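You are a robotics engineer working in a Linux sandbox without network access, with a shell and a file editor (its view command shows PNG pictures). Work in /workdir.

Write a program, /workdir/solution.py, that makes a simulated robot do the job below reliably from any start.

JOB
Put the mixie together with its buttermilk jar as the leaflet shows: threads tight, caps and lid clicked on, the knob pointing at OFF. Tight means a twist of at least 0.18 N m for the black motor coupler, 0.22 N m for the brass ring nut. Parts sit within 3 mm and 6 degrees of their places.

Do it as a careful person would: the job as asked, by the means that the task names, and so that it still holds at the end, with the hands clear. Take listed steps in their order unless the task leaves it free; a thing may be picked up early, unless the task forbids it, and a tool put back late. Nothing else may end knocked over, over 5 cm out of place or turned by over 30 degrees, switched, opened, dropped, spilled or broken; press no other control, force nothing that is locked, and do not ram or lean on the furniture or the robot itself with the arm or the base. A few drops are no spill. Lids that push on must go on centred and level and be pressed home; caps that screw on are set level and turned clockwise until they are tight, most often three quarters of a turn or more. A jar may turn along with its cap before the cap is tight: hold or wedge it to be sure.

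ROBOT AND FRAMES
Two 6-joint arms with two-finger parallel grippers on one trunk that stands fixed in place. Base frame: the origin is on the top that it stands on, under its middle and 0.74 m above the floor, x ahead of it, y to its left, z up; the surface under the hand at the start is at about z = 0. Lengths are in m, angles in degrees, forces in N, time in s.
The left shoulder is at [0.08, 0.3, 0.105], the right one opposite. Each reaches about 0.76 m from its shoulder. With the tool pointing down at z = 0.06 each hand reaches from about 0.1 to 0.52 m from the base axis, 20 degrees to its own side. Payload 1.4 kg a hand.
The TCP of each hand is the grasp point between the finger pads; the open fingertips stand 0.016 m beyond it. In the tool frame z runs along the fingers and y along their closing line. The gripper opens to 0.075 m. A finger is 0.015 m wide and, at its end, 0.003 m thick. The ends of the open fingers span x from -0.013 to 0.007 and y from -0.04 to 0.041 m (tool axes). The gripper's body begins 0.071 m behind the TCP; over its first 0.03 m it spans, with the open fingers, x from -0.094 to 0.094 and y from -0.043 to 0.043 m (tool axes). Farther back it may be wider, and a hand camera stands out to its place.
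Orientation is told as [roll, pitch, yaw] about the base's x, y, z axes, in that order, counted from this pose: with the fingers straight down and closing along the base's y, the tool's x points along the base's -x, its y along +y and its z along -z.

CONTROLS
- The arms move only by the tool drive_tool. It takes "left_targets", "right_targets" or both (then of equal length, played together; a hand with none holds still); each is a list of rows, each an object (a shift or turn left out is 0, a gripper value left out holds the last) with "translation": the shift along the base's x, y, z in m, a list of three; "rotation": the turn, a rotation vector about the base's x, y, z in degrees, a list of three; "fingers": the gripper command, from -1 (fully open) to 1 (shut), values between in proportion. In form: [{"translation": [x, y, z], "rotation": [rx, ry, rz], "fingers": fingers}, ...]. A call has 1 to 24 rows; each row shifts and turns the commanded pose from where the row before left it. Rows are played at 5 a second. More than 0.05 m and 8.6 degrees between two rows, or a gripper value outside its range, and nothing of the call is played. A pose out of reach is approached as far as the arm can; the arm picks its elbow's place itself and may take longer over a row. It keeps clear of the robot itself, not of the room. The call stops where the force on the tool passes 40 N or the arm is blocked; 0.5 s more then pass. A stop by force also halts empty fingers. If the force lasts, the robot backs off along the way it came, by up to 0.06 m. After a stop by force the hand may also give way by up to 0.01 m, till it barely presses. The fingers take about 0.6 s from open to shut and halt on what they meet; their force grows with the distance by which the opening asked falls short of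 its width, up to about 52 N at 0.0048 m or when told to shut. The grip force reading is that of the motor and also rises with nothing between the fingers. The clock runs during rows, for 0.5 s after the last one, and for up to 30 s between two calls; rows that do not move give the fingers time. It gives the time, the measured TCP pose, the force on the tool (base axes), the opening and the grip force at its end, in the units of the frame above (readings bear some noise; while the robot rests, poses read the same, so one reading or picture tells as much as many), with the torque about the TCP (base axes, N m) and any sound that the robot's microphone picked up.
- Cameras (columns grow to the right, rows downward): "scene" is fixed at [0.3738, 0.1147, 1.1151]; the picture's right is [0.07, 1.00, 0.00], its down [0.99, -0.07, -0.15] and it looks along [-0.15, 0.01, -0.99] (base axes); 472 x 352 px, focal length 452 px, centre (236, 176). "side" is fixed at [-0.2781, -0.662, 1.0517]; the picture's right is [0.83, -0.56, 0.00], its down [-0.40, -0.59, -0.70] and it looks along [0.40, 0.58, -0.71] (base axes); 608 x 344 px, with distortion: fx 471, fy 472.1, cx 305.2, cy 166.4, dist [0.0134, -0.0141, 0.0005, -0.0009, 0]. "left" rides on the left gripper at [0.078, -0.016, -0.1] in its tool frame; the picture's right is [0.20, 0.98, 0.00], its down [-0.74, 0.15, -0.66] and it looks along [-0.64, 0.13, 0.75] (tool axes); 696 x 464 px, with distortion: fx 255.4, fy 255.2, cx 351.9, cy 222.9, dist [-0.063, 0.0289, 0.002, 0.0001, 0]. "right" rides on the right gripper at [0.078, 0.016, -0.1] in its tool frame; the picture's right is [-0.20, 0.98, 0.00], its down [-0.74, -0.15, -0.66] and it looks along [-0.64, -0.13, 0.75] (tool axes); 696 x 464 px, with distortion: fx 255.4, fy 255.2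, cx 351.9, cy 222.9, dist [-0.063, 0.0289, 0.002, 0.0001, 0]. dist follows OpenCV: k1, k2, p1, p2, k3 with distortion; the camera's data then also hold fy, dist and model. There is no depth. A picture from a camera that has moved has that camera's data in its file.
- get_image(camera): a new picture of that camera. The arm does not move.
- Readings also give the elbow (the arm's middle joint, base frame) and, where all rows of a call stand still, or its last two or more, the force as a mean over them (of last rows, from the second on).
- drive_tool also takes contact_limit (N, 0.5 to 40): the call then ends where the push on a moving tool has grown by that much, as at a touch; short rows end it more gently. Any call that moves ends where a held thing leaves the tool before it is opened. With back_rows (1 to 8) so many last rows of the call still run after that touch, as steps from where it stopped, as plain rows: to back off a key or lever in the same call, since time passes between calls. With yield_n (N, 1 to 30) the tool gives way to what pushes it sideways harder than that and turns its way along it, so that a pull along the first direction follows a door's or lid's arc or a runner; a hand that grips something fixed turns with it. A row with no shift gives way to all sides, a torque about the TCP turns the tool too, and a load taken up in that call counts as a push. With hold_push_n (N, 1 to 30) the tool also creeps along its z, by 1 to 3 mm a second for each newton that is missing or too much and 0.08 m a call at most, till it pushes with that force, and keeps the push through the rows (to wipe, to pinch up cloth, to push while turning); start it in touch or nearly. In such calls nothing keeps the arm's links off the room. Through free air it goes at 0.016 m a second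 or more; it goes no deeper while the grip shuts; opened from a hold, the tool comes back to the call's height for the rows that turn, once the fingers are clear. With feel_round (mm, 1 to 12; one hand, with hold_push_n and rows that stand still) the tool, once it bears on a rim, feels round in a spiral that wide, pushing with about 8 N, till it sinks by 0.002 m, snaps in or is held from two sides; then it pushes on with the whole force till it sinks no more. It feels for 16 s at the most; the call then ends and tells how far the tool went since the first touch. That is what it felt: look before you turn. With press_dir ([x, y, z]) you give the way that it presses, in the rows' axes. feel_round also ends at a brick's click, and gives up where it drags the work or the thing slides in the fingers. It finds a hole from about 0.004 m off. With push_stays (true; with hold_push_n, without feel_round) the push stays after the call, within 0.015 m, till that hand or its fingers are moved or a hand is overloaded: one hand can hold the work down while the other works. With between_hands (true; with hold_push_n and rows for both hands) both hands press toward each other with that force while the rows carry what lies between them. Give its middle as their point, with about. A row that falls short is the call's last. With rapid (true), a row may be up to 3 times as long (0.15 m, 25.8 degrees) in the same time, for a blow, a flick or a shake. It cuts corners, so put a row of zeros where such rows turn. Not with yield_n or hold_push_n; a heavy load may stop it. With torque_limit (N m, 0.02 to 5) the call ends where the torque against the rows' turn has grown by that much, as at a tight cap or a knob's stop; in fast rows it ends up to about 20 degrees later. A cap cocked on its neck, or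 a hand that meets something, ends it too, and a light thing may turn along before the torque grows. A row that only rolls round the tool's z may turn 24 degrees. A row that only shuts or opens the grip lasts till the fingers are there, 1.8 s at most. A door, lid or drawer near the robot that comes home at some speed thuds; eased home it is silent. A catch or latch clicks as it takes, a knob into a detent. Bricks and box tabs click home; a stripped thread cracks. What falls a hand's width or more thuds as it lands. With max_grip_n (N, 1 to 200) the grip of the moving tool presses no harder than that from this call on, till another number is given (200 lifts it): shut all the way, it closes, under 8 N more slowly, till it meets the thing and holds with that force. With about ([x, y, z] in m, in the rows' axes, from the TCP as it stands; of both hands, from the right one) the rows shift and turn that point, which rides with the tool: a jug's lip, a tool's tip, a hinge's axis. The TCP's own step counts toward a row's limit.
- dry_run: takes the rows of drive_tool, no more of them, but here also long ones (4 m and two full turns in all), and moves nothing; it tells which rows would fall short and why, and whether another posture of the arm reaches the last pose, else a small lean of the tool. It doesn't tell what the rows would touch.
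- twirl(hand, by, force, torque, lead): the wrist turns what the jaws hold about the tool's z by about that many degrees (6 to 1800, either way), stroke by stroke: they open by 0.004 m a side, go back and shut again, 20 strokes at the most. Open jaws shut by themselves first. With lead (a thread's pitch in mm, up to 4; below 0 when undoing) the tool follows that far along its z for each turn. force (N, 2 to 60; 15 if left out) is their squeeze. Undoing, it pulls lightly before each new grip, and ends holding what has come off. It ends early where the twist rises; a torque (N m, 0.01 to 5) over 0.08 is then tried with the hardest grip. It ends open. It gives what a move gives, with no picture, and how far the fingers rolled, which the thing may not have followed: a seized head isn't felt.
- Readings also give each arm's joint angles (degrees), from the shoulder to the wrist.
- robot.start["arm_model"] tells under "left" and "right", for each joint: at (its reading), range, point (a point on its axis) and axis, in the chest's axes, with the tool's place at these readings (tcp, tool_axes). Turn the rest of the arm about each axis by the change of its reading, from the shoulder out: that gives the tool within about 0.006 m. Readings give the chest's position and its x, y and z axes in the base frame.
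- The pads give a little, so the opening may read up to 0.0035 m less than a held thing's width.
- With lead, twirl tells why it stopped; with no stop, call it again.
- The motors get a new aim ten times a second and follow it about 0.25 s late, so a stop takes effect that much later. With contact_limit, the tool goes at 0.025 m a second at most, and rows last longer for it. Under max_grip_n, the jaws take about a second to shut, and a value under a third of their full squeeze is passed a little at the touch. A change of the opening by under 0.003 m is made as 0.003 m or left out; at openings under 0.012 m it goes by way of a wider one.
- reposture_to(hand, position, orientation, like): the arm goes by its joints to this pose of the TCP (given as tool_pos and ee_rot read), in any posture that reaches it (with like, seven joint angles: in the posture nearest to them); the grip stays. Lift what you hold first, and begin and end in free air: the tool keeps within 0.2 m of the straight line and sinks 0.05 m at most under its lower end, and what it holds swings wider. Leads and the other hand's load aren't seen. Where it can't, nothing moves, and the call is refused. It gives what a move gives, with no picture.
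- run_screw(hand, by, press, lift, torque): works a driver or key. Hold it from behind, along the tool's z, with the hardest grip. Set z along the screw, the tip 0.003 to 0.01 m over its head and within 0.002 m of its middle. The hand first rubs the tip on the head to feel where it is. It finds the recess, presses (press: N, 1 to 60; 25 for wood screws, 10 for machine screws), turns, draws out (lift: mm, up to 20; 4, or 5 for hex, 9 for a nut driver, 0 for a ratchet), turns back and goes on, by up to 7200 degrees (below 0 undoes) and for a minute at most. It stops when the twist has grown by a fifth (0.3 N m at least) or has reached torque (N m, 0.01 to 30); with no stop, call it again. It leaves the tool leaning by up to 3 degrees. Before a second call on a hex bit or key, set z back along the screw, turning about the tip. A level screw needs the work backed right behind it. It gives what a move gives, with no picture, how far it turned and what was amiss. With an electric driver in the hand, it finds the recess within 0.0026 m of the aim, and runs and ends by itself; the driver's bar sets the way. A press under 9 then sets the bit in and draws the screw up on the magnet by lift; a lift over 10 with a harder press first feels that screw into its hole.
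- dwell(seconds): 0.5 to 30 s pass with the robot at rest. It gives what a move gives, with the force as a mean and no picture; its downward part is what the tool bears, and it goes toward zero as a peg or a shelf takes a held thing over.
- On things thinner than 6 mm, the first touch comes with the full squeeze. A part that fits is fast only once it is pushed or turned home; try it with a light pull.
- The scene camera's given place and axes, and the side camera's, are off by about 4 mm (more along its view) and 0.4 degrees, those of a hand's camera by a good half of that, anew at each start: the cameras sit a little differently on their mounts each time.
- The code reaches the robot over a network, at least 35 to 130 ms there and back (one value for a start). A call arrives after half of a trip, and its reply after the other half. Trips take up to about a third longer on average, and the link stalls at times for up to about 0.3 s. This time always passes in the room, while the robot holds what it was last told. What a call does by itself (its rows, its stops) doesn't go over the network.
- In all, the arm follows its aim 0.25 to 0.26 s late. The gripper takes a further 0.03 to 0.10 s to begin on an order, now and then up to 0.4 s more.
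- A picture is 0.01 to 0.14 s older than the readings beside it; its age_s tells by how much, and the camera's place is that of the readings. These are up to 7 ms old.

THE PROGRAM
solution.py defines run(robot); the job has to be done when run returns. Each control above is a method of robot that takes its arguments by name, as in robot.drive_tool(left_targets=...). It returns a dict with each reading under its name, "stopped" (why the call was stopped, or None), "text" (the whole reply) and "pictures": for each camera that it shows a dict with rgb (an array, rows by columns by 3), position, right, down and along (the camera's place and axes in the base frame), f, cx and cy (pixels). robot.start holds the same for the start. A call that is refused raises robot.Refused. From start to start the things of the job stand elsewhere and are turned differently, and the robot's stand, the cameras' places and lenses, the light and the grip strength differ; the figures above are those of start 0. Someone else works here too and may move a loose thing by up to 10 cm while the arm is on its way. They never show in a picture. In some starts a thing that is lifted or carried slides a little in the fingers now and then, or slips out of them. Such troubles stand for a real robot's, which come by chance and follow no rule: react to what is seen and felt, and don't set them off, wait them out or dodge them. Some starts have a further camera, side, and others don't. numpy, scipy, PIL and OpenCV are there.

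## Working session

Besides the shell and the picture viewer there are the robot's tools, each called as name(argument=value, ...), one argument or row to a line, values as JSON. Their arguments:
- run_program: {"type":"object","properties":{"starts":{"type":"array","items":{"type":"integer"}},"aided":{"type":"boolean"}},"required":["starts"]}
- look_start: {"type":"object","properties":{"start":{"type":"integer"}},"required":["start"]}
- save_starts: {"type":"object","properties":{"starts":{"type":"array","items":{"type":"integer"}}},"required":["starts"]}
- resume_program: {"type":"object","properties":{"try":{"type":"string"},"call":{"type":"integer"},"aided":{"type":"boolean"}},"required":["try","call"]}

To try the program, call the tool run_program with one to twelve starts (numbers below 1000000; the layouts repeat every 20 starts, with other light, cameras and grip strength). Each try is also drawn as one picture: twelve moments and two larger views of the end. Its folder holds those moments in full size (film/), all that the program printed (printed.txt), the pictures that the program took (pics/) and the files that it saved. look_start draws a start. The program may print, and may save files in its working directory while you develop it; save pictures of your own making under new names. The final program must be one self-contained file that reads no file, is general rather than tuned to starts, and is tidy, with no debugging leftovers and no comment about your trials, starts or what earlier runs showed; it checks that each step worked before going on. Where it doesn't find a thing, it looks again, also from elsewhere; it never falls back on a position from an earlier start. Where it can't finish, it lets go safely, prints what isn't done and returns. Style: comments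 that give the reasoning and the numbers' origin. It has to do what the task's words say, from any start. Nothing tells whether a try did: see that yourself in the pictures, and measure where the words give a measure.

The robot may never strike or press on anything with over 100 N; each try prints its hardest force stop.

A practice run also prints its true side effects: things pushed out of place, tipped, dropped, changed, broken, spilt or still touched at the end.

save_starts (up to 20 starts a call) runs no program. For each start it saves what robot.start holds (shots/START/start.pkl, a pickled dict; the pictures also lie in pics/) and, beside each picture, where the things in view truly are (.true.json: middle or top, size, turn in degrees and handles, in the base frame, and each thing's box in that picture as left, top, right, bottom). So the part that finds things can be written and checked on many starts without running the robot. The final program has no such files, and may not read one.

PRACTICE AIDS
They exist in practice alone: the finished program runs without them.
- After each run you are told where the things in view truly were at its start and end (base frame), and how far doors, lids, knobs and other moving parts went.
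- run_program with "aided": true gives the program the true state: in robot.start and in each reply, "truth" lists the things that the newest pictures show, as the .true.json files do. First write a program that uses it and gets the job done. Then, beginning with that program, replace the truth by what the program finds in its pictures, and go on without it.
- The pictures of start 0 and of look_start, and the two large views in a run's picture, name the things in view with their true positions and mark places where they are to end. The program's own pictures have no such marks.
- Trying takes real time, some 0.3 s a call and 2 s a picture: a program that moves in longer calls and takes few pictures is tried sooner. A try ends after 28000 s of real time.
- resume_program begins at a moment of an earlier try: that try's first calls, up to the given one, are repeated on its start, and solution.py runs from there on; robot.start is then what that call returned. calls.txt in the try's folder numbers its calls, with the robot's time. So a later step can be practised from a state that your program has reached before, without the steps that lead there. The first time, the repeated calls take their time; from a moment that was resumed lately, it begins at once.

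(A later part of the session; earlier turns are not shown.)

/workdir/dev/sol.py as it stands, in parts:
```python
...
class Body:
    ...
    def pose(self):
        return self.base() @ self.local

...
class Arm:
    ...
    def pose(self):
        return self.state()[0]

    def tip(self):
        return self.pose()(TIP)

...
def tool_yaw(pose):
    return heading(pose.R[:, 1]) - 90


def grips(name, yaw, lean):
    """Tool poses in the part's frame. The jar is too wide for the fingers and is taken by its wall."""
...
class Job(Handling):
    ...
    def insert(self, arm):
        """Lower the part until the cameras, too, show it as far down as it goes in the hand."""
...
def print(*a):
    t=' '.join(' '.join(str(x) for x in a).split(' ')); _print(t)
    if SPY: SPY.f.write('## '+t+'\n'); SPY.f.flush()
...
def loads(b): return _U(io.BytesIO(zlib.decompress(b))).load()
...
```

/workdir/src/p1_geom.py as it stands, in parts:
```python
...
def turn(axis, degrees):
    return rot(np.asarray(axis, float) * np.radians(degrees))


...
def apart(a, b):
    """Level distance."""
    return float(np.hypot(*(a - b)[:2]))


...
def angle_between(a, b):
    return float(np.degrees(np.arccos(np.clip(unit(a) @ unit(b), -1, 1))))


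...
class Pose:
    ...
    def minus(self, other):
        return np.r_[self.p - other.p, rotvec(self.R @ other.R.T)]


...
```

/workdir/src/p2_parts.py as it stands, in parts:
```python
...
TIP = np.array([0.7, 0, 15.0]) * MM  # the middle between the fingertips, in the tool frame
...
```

```bash
cd /workdir && cat > dev/tr.py <<'E'
import sys,pickle,glob
# tr.py RUN name,name : truth changes over the looks
def looks(run):
    d=sorted(glob.glob(f'/workdir/runs/{run}*'))[0]
    with open(d+'/looks.pkl','rb') as f:
        while True:
            try: yield pickle.load(f)
            except EOFError: return
if __name__=='__main__':
  for run in sys.argv[2:]:
    last=None; out=[]
    for l in looks(run):
        t=l['truth']; names=sys.argv[1].split(',')
        if any(n not in t for n in names) or t[names[0]]['centre'][2]<.09: continue
        v=tuple(int(t[n]['yaw']) for n in names)
        if v!=last: out.append(f"{l['n']}:{','.join(map(str,v))}")
        last=v
    print(run,' '.join(out))
E
python3 dev/tr.py jar,foot,motor 019_start{0,1,2,3,4,19}; grep -h 'CHECKPOINT nut down\|CHECKPOINT spacer [0-9]' runs/019_start4/calls.log; grep 'tighten\|stroke' runs/019_start4/calls.log | tail -14 | tr '\n' ';' | sed 's/#  //g; s/  */ /g'
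```

```text
019_start0 379:-86,153,-88 439:-86,152,-88 444:-88,151,-88 450:-89,151,-88 456:-90,151,-88 468:-91,151,-88 474:-90,151,-88 480:-91,152,-88 486:-92,151,-88 498:-91,152,-88 504:-92,151,-88 516:-91,152,-88 525:-92,150,-88 561:-91,152,-88 666:-91,151,-88 712:-91,152,-88 778:-90,152,-88
019_start1 358:-85,154,-87 365:-84,154,-87 371:-85,154,-87 380:-84,154,-87 422:-86,153,-87 428:-87,152,-87 446:-85,152,-87 452:-84,152,-87 458:-85,152,-87 464:-84,153,-87 476:-86,152,-87 599:-85,153,-87
019_start2 356:-99,142,-99 417:-99,141,-99 422:-99,140,-99 428:-100,140,-99 434:-100,141,-99 452:-100,140,-99 458:-99,142,-99 470:-99,140,-99 476:-99,141,-99 482:-100,139,-99 488:-99,141,-99 500:-99,140,-99 524:-99,141,-99 536:-99,140,-99 546:-100,139,-99 583:-99,140,-99 608:-100,140,-99 667:-99,140,-99 719:-99,141,-99 849:-98,141,-99 918:-98,142,-99
019_start3 356:-87,151,-90 420:-89,149,-90 444:-88,150,-90 474:-89,150,-90 494:-92,149,-90 609:-90,150,-90
019_start4 354:-93,148,-93 361:-92,148,-93 368:-93,148,-93 396:-94,148,-93 440:-96,145,-93 464:-96,146,-93 470:-97,146,-93 494:-98,146,-93 502:-98,145,-93 608:-97,146,-93 678:-97,147,-93 780:-97,146,-93 810:-97,147,-93
019_start19 328:-78,161,-79 335:-76,161,-79 342:-77,161,-79 359:-78,161,-79 415:-80,160,-79 421:-79,161,-79 427:-77,161,-79 433:-78,160,-79 445:-78,161,-79 451:-78,160,-79 457:-79,160,-79 485:-80,159,-79 491:-79,161,-79 503:-79,160,-79 511:-80,159,-79 644:-79,161,-79
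#  CHECKPOINT nut down 435 t 735.7 real 1499
#  CHECKPOINT spacer 502 t 859.7 real 1887
#  CHECKPOINT spacer 533 t 925.2 real 1958
tighten [-0.3 0. 5. ] 3.5;stroke 0 [ 0.2 -1. 1.3] False;stroke 0 [-0.1 2.6 -0.1] False;stroke 1 [-0.7 -0.6 0.6] False;stroke 0 [ 0.3 -1.7 1.5] False;stroke 0 [-0.5 1.2 0.9] False;stroke 1 [ 0.1 -0.2 1. ] False;stroke 0 [-1.2 -1.2 1. ] False;stroke 1 [-0.5 1.9 0.4] False;stroke 1 [0.3 1.3 1.1] False;stroke 1 [-0.2 -0.6 1.2] False;stroke 99 [ 0.4 0.5 -0.1] True;tighten [-2. -1.2 4. ] 1.1;tighten [-1.9 -1. 5.3] 2.0;
```

```bash
cd /workdir && n=$(grep -n '^## nut' runs/019_start19/calls.log | head -1 | cut -d: -f1); sed -n "$((n-10)),$((n+12))p" runs/019_start19/calls.log | grep -v '^#  relook' | sed 's/  */ /g' | cut -c1-250; echo;  n=$(grep -n '^## seal' runs/019_start0/calls.log | head -1 | cut -d: -f1); sed -n "$((n-22)),$((n+2))p" runs/019_start0/calls.log | grep -v '^#  relook' | sed 's/  */ /g' | cut -c1-350
```

```text
480 t863.3 drive l n1 [0.2 0.1 -0.] [0.1 -0.1 -1.9] {'max_grip_n': 48} -> [418.8 117.7 180.6] [3.3 -18.3 -85.7] F[-4.0 1.0 0.8] T[-0.13 0.04 0.31] g41.7/45.1
# tighten [-1.3 0.4 3.1] 2.5
481 t864.1 drive l n1 [0.2 0.1 -0.] [0.1 -0.1 -1.9] {'max_grip_n': 48} -> [419.1 118. 180.6] [3.3 -18.2 -87.1] F[-3.2 0.9 -0.4] T[-0.12 -0.1 0.42] g41.7/45.2
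# tighten [-1.2 -1. 4.2] 3.0
482 t865.4 drive l n3 [0.4 -0. 7.9] [-0.5 -1.2 2.9] [-0.3] -> [419.2 116.8 181.7] [3.8 -18.3 -87.0] F[1.6 -0.8 0.9] T[-0.02 0.06 -0.03] g48.6/0.0
483 t869.5 drive l n17 [-1.6 -7.5 -1.9] [-9.1 5.6 114.5] -> [417.6 108.6 183.1] [-4.8 -18.1 30.0] F[1.4 -0.2 0.6] T[0.0 0.03 -0.01] g48.6/0.1
484 image left
485 image right
# look 485 0.5s jar:0.53 knob:0.86 foot:0.59 spac:0.95 spin:0.33 moto:0.74 fing:0.77 nut:0.79 lid:0.92 | nut [406.1 115.8 152.4] tilt[-0.1 -0.1] yaw 28.2 rel [ 0.3 -0. 152.6] TRUE [420. 118. 152.] top 163 tilt 0 yaw 20.0
486 t872.8 drive l n2 [0. 0. 0.] [0. 0. 0.] {'max_grip_n': 25} [1.0] -> [415.6 110. 188.] [-4.9 -18.6 30.2] F[3.1 -1.6 5.2] T[0.03 0.11 -0.03] g7.2/46.5 stopped in row 1 (left hand): the held thing left the tool; the commanded pose is now the measure
## nut: the left arm was stopped: stopped in row 1 (left hand): the held thing left the tool; the commanded pose is now the measured one
487 t874.0 drive l n3 [-0. 0. -0.] [0. -0. 0.] -> [415.4 109.8 188.] [-4.9 -18.6 30.1] F[2.2 -1.3 2.3] T[0.05 0.05 -0.03] g6.9/44.4
488 t877.1 drive l n11 [-2.9 1.8 71.8] [-4.8 -8.8 -0.] -> [413.3 112.2 248.] [-12.1 -22.7 32.4] F[2.1 -0.7 -3.0] T[-0.02 -0.1 -0.03] g6.9/44.9
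489 t878.4 drive r n3 [-1.1 0.7 1.] [-0.1 0.1 -0.1] -> [386.2 8.2 236.2] [33.0 36.3 -62.7] F[1.4 -0.9 0.3] T[-0.02 -0.02 0.03] g75.0/0.0
# CHECKPOINT nut 489 t 878.4 real 1959
# grip nut left -28 16
490 t881.6 drive l n10 [3.1 3.6 -3.] [11.1 -1.1 -55.] [-0.3] -> [415.7 116.2 256.4] [-0.5 -26.2 -27.0] F[-1.8 0.8 -3.3] T[0.02 -0.03 0.02] g48.3/0.0
491 image left
# look 491 0.1s nut:0.78 jar:0.67 foot:0.75 spin:0.51 moto:0.73 fing:0.84 | nut [406. 115.8 152.2] tilt[ 0. -0.1] yaw 28.2 rel [ 0.2 -0. 152.3] TRUE [420. 118. 152.] top 163 tilt 0 yaw 21.0
# JUMP nut 1
492 t884.0 drive l n6 [1.5 -0.3 -64.7] [2.2 6.7 -0.1] -> [416.3 114.7 188.7] [-1.6 -18.2 -26.8] F[2.7 -1.8 2.4] T[0.01 0.01 0.01] g48.3/0.0
493 image left

314 t543.2 drive l n5 [0.1 -0.1 -2.1] [0. 0.1 0.] -> [362.3 95.3 179.9] [1.2 -12.4 -36.5] F[2.4 -2.0 2.6] T[0.05 0.1 -0.02] g51.0/36.6
# lower [ 0. 0.3 19.2] 0 3
315 t545.6 drive l n9 [-1.4 0.7 -4.6] [1. 1.6 -0.1] -> [362.1 94.8 179.1] [1.0 -11.7 -36.5] F[1.5 -1.4 4.6] T[0.05 0.08 0.04] g51.0/36.1
316 t547.2 drive l n5 [-0.3 0.3 -4.6] [0. -0. -0.] -> [362.3 95. 178.6] [1.1 -12.1 -36.5] F[1.3 -0.4 5.6] T[0.05 0.07 -0.02] g51.0/36.6
# lower [-0. 0.1 17.9] 4 6
317 t550.6 drive l n14 [0.4 -0.2 3.2] [0. -0. -0.2] -> [362.7 95. 178.4] [1.3 -11.8 -36.5] F[1.9 -1.5 3.4] T[0.04 0.04 0.02] g51.0/36.4
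318 t552.2 drive l n5 [-2.5 1.1 -13.] [1. 1.7 0.1] -> [362.5 94.8 177.4] [1.3 -12.4 -36.4] F[-2.9 0.4 7.0] T[-0.08 -0.08 0.0] g51.0/36.2
# lower [ 0.3 0.1 16.7] 8 7
319 t553.7 drive l n5 [-2. 1.1 -10.1] [1. 1.6 0.1] -> [362.3 94.8 175.] [1.2 -12.2 -36.4] F[1.6 -0.3 11.9] T[0.01 0.0 0.03] g51.0/36.4
# lower [ 0.1 0.2 14.3] 12 12
320 t555.3 drive l n5 [-2.7 1.5 -11.1] [1. 1.7 -0.] -> [362.1 94.9 165.5] [1.2 -11.0 -36.4] F[-0.6 -0.1 11.5] T[0.03 -0.04 0.0] g51.0/36.1
# lower [-0.5 0.5 5.1] 16 12
321 t556.9 drive l n5 [-1.2 0.8 -9.1] [0. 0. 0.] -> [361.9 94.4 158.7] [1.2 -11.3 -36.4] F[1.3 -0.6 14.9] T[-0.08 0.06 -0.03] g50.8/35.8
# lower [-0.5 0.2 -2.2] 16 15
322 t558.5 drive l n5 [-0.7 0.5 -7.4] [0. 0. 0.] -> [361.9 94.7 158.3] [1.2 -12.1 -36.4] F[1.6 -1.4 18.5] T[-0.01 0.1 -0.04] g50.8/35.6
# lower [-0.5 0.3 -2.6] 16 18
323 t559.9 drive l n4 [10.8 -6.2 42.8] [-4.2 -6.6 -0.1] -> [362.3 95.9 164.1] [1.2 -12.2 -36.2] F[1.9 -1.0 -0.2] T[-0.01 -0.03 0.02] g50.8/35.6
324 image left
325 image right
# look 325 0.5s seal:0.83 knob:0.87 foot:0.31 lid:0.77 moto:0.78 nut:0.81 whip:0.78 spin:0.68 fing:0.87 spac:0.96 | seal [365.7 93.7 147.7] tilt[0.1 0.2] yaw -58.1 rel [ -0.1 0.7 147.8] TRUE [361. 93. 147.] top 153 tilt 0 yaw -61.0
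326 t561.9 drive l n6 [-14.6 8.6 -50.2] [5.8 9.1 0.2] -> [362.1 96.1 160.3] [1.1 -11.4 -36.2] F[-0.3 0.1 -1.3] T[0.01 0.01 0.0] g51.0/35.8 stops so far: 1 the hardest at 40 N | stopped in row 2 (left hand): the force on the tool passed its limit at 40 N (the readings are from after the stop); the commanded pose is now the measured one
## seal: the left arm was stopped: stopped in row 2 (left hand): the force on the tool passed its limit at 40 N (the readings are from after the stop); the commanded pose is now the measured one
327 t563.1 drive l n3 [-0. 0. -0.] [0. -0. -0.] -> [362. 96.1 160.2] [1.1 -11.4 -36.2] F[0.6 -0.3 0.1] T[0.02 0.01 0.05] g50.8/36.2 stops so far: 1 the hardest at 40 N
328 t566.8 drive l n14 [-2.3 2. 88.7] [-5.7 -8.4 0.] -> [358.1 99.2 245.] [1.3 -20.7 -36.3] F[-1.4 0.9 -1.6] T[-0.02 -0.03 -0.03] g50.8/35.5 stops so far: 1 the hardest at 40 N
```

```bash
cd /workdir && sed -n 1,25p dev/ov.py | cut -c1-200; grep -h -o '| [a-z][^|]*$' runs/019_start{0,1,2,3,4,19}/calls.log | grep -v 'tilt\|mean force' | cut -c1-80 | sort | uniq -c | sort -rn | head; grep -h -c 'leant' runs/019_start{0,1,2,3,4,19}/calls.log | tr '\n' ' '; grep -h -o 'heard: .*' runs/019_start*/calls.log | sort | uniq -c
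```

```text
"""ov.py RUN n[,n..] [name] [half_mm] [mode]: crops of saved looks, raw + overlay after refit. mode: r raw only, p prior only"""
import sys,glob; sys.path.insert(0,'/workdir/dev')
import sol; from sol import *
def looks(run):
    f=open(sorted(glob.glob(f'/workdir/runs/{run}*'))[0]+'/looks.pkl','rb')
    while True:
        try: yield pickle.load(f)
        except EOFError: return
def restore(e,fresh=True):
    b=loads(e['pre']); pics=[]
    for side,d in e['pics']:
        d=dict(d); d['rgb']=cv2.imdecode(np.frombuffer(d['rgb'],np.uint8),1); a=getattr(b,side); pics.append(Picture(d,a.camera,a.fingers))
    if fresh: refresh(b)
    return b,pics
def crop(b,p,centre,half,bodies,size=400):
    cam=p.camera.pose(); q=cam.inv()(centre); uv=p.project(q); h=half*p.focal[0]/max(q[2],.03); k=size/2/h
    up=p.project(cam.inv()(centre+.002*Z))-uv; a=np.arctan2(up[0],-up[1]); Rm=k*np.array([[np.cos(a),np.sin(a)],[-np.sin(a),np.cos(a)]])
    M=np.c_[Rm,size/2-Rm@uv]; im=cv2.warpAffine(p.rgb,M,(size,size),flags=cv2.INTER_CUBIC)
    im=(255*np.clip(im/max(np.percentile(im,99.5),1),0,1)**.7).astype(np.uint8); o=im.copy()
    for t in b.belief.outlines(p,bodies+p.fingers,b.solids()) if bodies else []:
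        d,w=t.measure(2)
        for x,ok in zip(t.uv@Rm.T+M[:,2],(w>.5)&(np.abs(d)<1)): cv2.circle(o,tuple((x*8).astype(int).tolist()),8,(0,255,0) if ok else (255,0,255),-1,cv2.LINE_AA,3)
    return im,o
def sheet(t,cols=4):
    t=t+[np.zeros_like(t[0])]*(-len(t)%cols if len(t)>cols else 0)
      4 | stops so far: 1 the hardest at 40 N
      1 | stopped in row 2 (left hand): the force on the tool passed its limit at 40 N (
      1 | stopped in row 13 (left hand): the torque grew by the amount asked; the comman
0 0 0 0 0 0      20 heard: snap
      4 heard: snap | stops so far: 1 the hardest at 40 N
```

```bash
cd /workdir && cat > dev/rg.py <<'E'
import sys; sys.path.insert(0,'/workdir/dev')
from ov import *
for run in sys.argv[1:]:
    out={}
    for e in looks(run):
        n=e['names'][0] if e['names'] else None
        if n not in('nut','coupler') or len(e['pics'])<2: continue
        b=loads(e['pre']); p=b.parts[n]
        if p.parent in b.arms or p.parent is None: continue
        a=min(b.arms,key=lambda a:apart(a.tip(),p.pose().p))
        lean=angle_between(a.pose().R[:,2],-Z)
        d=a.tip()-p.pose().p-grips(n,0,lean)[0](TIP)
        if d[2]>.02: continue
        d=turn(Z,tool_yaw(a.pose())).T@d
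        out.setdefault(n,[]).append(np.r_[d*1e3,lean,np.degrees(a.pose().R[2,1])])
    for n,v in out.items(): v=np.array(v); print(run,n,len(v),'min',v.min(0),'max',v.max(0))
E
python3 dev/rg.py 019_start{0,1,2,3,4,19}
```

```text
019_start0 coupler 13 min [-1.6 -1.3 -2.   7.  -0.7] max [ 1.1  0.4  0.5  7.4 -0.2]
019_start0 nut 13 min [-1.1 -0.4  3.4 16.5 -1.6] max [ 0.7  1.   5.  16.9 -1.3]
019_start1 coupler 13 min [-1.9 -2.6 -3.4  7.9 -0.3] max [ 0.2 -1.1 -1.2  8.4  0.2]
019_start1 nut 10 min [-0.7 -1.1  2.  16.  -1.2] max [ 0.3  0.2  2.8 16.3 -1. ]
019_start2 coupler 13 min [-1.  -2.8 -3.4  7.4 -0.5] max [ 1.4 -0.4 -0.6  7.9  0.1]
019_start2 nut 20 min [-0.1 -1.3  2.2 16.4 -1.6] max [ 1.7 -0.1  4.5 16.9 -1. ]
019_start3 coupler 13 min [-2.8 -2.5 -5.2  7.7 -0.7] max [-0.6 -1.  -0.2  7.9 -0.3]
019_start3 nut 10 min [ 1.  -0.2  1.7 16.4 -0.9] max [ 1.9  0.3  2.8 16.8 -0.6]
019_start4 coupler 13 min [ 0.4 -3.1 -0.4  8.6 -0.6] max [ 2.2 -1.2  0.8  8.9 -0.3]
019_start4 nut 10 min [ 0.8 -2.7  0.6 16.3 -1. ] max [ 2.1 -1.   2.3 16.6 -0.7]
019_start19 coupler 13 min [-3.  -2.5 -0.6  7.  -0.5] max [-0.1 -0.   2.6  7.5 -0. ]
019_start19 nut 12 min [-0.4 -1.8  3.3 16.2 -1.3] max [ 1.1 -0.2  5.6 16.6 -0.8]
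```

```bash
cd /workdir && cat > dev/rg2.py <<'E'
import sys; sys.path.insert(0,'/workdir/dev')
from ov import *
for run in sys.argv[1:]:
    k=0
    for e in looks(run):
        n=e['names'][0] if e['names'] else None
        if n not in('nut','coupler') or len(e['pics'])<2: continue
        b=loads(e['pre']); p=b.parts[n]
        if p.parent in b.arms or p.parent is None: continue
        a=min(b.arms,key=lambda a:apart(a.tip(),p.pose().p))
        lean=angle_between(a.pose().R[:,2],-Z)
        d=a.tip()-p.pose().p-grips(n,0,lean)[0](TIP)
        k+=1
        if d[2]>.02 or k%4!=1: continue
        f=lambda v:np.r_[v[:3]*1e3,np.degrees(v[3:])]
        print(e['n'],n[:3],'err',d*1e3,'trim',f(a.trim),'read-cmd',f(a.read.minus(a.command)),'q4',round(np.degrees(a.q[3]),1),'z',round(p.pose().p[2]*1e3,1),e['truth'][n]['foot_top_z'][0],'F',a.force)
E
python3 dev/rg2.py 019_start{19,3} | sed 's/  */ /g'
```

```text
99 cou err [-0.4 -1.4 -0.3] trim [ 0.7 -0.9 1.6 -0.3 -0.3 0.1] read-cmd [-0.8 -0.2 -2. -0.2 0.5 -0.5] q4 78.0 z 112.1 0.112 F [-1.6 -0.1 -1.3]
123 cou err [ 0.2 -2.7 0.5] trim [ 0.7 -0.9 1.6 -0.3 -0.3 0.1] read-cmd [-0.1 -1.9 -1.6 -0.2 0.5 -0.5] q4 78.3 z 111.2 0.111 F [ 1.7 -1.3 0.3]
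147 cou err [-0.6 -2.4 1.4] trim [ 0.7 -0.9 1.6 -0.3 -0.3 0.1] read-cmd [-1.2 -1.5 -0.3 -0.3 0.5 -0.6] q4 78.0 z 110.1 0.109 F [ 0.5 -0.3 -0.2]
171 cou err [-1.4 -1.9 2.6] trim [ 0.7 -0.9 1.6 -0.3 -0.3 0.1] read-cmd [-1.9 -1.2 0.7 0.1 0.7 -0.5] q4 78.4 z 108.8 0.108 F [-2.8 0.6 -2.3]
427 nut err [-0.1 -0.8 4.3] trim [ 3.1 -2.2 6.1 -0.4 -1. -0.3] read-cmd [-3.3 1.5 -1.3 -0.3 0. 0.1] q4 82.3 z 157.9 0.157 F [-0.6 0.6 -0.5]
451 nut err [ 0.4 -0.7 5.2] trim [ 3.1 -2.2 6.1 -0.4 -1. -0.3] read-cmd [-2.9 1.6 -0.3 -0.5 0. 0.2] q4 81.8 z 155.5 0.155 F [-0.6 1. 0.1]
475 nut err [0.9 0.3 3.3] trim [ 3.1 -2.2 6.1 -0.4 -1. -0.3] read-cmd [-2.3 2.4 -2.3 -0.1 0.1 0.3] q4 81.0 z 153.2 0.153 F [ 1.8 -1.9 2. ]
111 cou err [-0. -2.3 -0.2] trim [ 1.6 -0.8 1.7 -0.5 -0.3 0.2] read-cmd [-1.5 -1.3 -1.8 0.3 0.2 -0.5] q4 75.7 z 112.3 0.112 F [ 0.9 -1.7 1.1]
135 cou err [-0.2 -2.4 -1.8] trim [ 1.6 -0.8 1.7 -0.5 -0.3 0.2] read-cmd [-1.5 -1.5 -3.5 0.1 0.2 -0.3] q4 75.1 z 111.1 0.111 F [ 0.9 -1.4 1.4]
159 cou err [-1.4 -2.8 -3.3] trim [ 1.6 -0.8 1.7 -0.5 -0.3 0.2] read-cmd [-2.6 -1.7 -5. -0.1 0.1 -0.5] q4 74.2 z 109.8 0.109 F [ 0.8 -1.6 0.7]
183 cou err [-2.3 -1.9 -5.2] trim [ 1.6 -0.8 1.7 -0.5 -0.3 0.2] read-cmd [-3.6 -0.8 -6.9 0.1 0.1 -0.3] q4 73.6 z 108.6 0.108 F [2.5 0.4 0.2]
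432 nut err [1.6 0.3 2.7] trim [ 3.1 -2.4 3.3 -0.4 -0.6 -0.1] read-cmd [-1.7 2.8 -0.7 -0.1 -0.2 -0. ] q4 80.7 z 157.2 0.156 F [-0.6 1. -1.3]
456 nut err [1.1 0.2 2.5] trim [ 3.1 -2.4 3.3 -0.4 -0.6 -0.1] read-cmd [-2.1 2.7 -0.9 -0.2 -0.2 0.1] q4 80.0 z 154.7 0.154 F [-0.8 1.7 -1. ]
```

```bash
cd /workdir && ls runs/019_start3 | head -20 | tr '\n' ' '; sed -n 110,114p runs/019_start3/calls.txt | cut -c1-400; A=1 dev/lg 019_start3 112 124 200 | grep -v '^#' | sed 's/  */ /g'
```

```text
calls.log calls.txt film film.png looks.pkl pics printed.txt solution.py state_106.bin state_193.bin state_22.bin state_225.bin state_230.bin state_234.bin state_271.bin state_288.bin state_292.bin state_321.bin state_335.bin state_339.bin 110 187.6 s get_image
111 187.8 s get_image
112 189.6 s drive_tool
113 193.5 s drive_tool
114 194.7 s drive_tool
112 t189.6 drive l n2 [0. 0. 0.] [0. 0. 0.] {'max_grip_n': 25} [1.0] -> [335.1 98.9 135.] [0.8 -9.3 15.2] F[-1.5 0.9 0.2] T[-0.02 -0.05 0.01] g31.2/20.8
113 t193.5 drive l n14 [2.9 -2.4 -5.7] [1.5 2.7 -112.2] {'torque_limit': 0.25} -> [340.3 96.7 135.3] [1.6 -7.5 -96.5] F[0.8 -1.8 4.2] T[0.02 0.01 0.11] g31.0/20.7
114 t194.7 drive l n3 [3.1 0.5 6.4] [-1.1 -1. 0.7] [0.01] -> [340.3 97.8 134.8] [1.7 -7.7 -96.2] F[0.6 0.5 0.2] T[0.0 -0.03 0.03] g37.0/0.2
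115 t198.6 drive l n16 [-5.9 2. -1.1] [-2.4 -0.5 111.5] -> [335.7 97. 133.8] [0.6 -9.2 15.2] F[0.9 -1.6 1.2] T[-0.01 -0.01 -0.05] g37.0/0.1
118 t200.7 drive l n2 [0. 0. 0.] [0. 0. 0.] {'max_grip_n': 25} [1.0] -> [334.3 99.1 133.8] [1.1 -9.0 15.2] F[1.9 -1.9 1.4] T[0.19 0.08 -0.01] g31.2/21.7
119 t204.6 drive l n14 [2.7 -2.6 -5.4] [1.4 2.6 -112.2] {'torque_limit': 0.25} -> [340.2 97.3 134.] [1.8 -7.5 -96.2] F[4.4 -0.8 3.8] T[0.06 0.28 0.06] g31.2/22.0
120 t205.8 drive l n3 [3.2 1.1 5.1] [-1. -1.2 1.] [0.01] -> [340.4 98.5 133.8] [1.9 -7.5 -96.0] F[0.7 -1.1 0.6] T[0.03 0.04 0.0] g37.2/0.0
121 t209.7 drive l n16 [-5.8 1.4 0.1] [-2.4 -0.4 111.2] -> [334.8 97.3 133.3] [0.6 -9.1 15.1] F[2.0 -1.0 0.7] T[0.0 0.02 -0.03] g37.2/0.1
124 t211.9 drive l n2 [0. 0. 0.] [0. 0. 0.] {'max_grip_n': 25} [1.0] -> [333.9 98.7 133.5] [1.0 -9.1 15.2] F[0.9 -0.2 0.1] T[0.07 0.03 -0.04] g30.5/22.8
```

```bash
cd /workdir && cat > dev/mv.py <<'E'
import sys,json,glob,numpy as np; sys.path.insert(0,'/workdir/dev')
from tr import looks
for run in sys.argv[1:]:
    s=int(run.split('start')[1])%20
    T={}
    for f in glob.glob(f'/workdir/shots/{s}/pics/*.true.json'):
        d=json.load(open(f)); d=d if isinstance(d,list) else d.get('things',d)
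        for t in d: T[t['name']]=t
    trays=[t for n,t in T.items() if 'tray' in n]
    first={}; 
    for l in looks(run):
        for n,t in l['truth'].items():
            c=np.array(t['centre'])
            if n in first and abs(c[2]-first[n][2])<.012 and np.linalg.norm(c-first[n])>.01 and c[2]<.08:
                o=[]
                for tr in trays:
                    a=np.radians(tr['yaw']); d=c[:2]-tr['centre'][:2]; o.append((np.round(np.array(tr['size'][:2])/2-abs(np.array([d@[np.cos(a),np.sin(a)],d@[-np.sin(a),np.cos(a)]])),3).tolist()))
                print(run,l['n'],n,first[n],'->',c,'tilt',t['tilt'],'inside by',o,[tr['size'] for tr in trays]); first[n]=c
            first.setdefault(n,c)
E
python3 dev/mv.py 019_start{0,1,2,3,4,19} 2>&1 | cut -c1-260; python3 dev/mv.py 019_start8 | head -1
```

```text
019_start0 733 stopper [ 0.447 -0.26   0.015] -> [ 0.24  -0.225  0.015] tilt 0 inside by [[-0.454, 0.076], [0.105, 0.053]] [[0.32, 0.34, 0.022], [0.32, 0.34, 0.014]]
019_start1 665 stopper [ 0.428 -0.261  0.015] -> [ 0.223 -0.144  0.015] tilt 0 inside by [[-0.411, 0.101], [0.136, 0.053]] [[0.32, 0.34, 0.022], [0.32, 0.34, 0.014]]
019_start2 26 shield [ 0.238 -0.062  0.008] -> [ 0.266 -0.049  0.008] tilt 0 inside by [[0.042, 0.083], [-0.312, 0.082]] [[0.32, 0.34, 0.014], [0.32, 0.34, 0.022]]
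019_start2 870 stopper [ 0.439 -0.261  0.015] -> [ 0.233 -0.222  0.015] tilt 0 inside by [[0.105, 0.053], [-0.483, 0.04]] [[0.32, 0.34, 0.014], [0.32, 0.34, 0.022]]
019_start19 10 motor [0.333 0.108 0.059] -> [0.391 0.112 0.059] tilt 0 inside by [[-0.135, 0.087], [-0.122, 0.136]] [[0.32, 0.34, 0.022], [0.32, 0.34, 0.014]]
019_start19 725 stopper [ 0.447 -0.26   0.015] -> [ 0.243 -0.225  0.015] tilt 0 inside by [[-0.481, 0.129], [0.105, 0.056]] [[0.32, 0.34, 0.022], [0.32, 0.34, 0.014]]
019_start8 66 coupler [ 0.23  -0.25   0.014] -> [ 0.247 -0.176  0.014] tilt 0 inside by [[0.063, 0.076], [-0.287, 0.03]] [[0.32, 0.34, 0.014], [0.32, 0.34, 0.022]]
```

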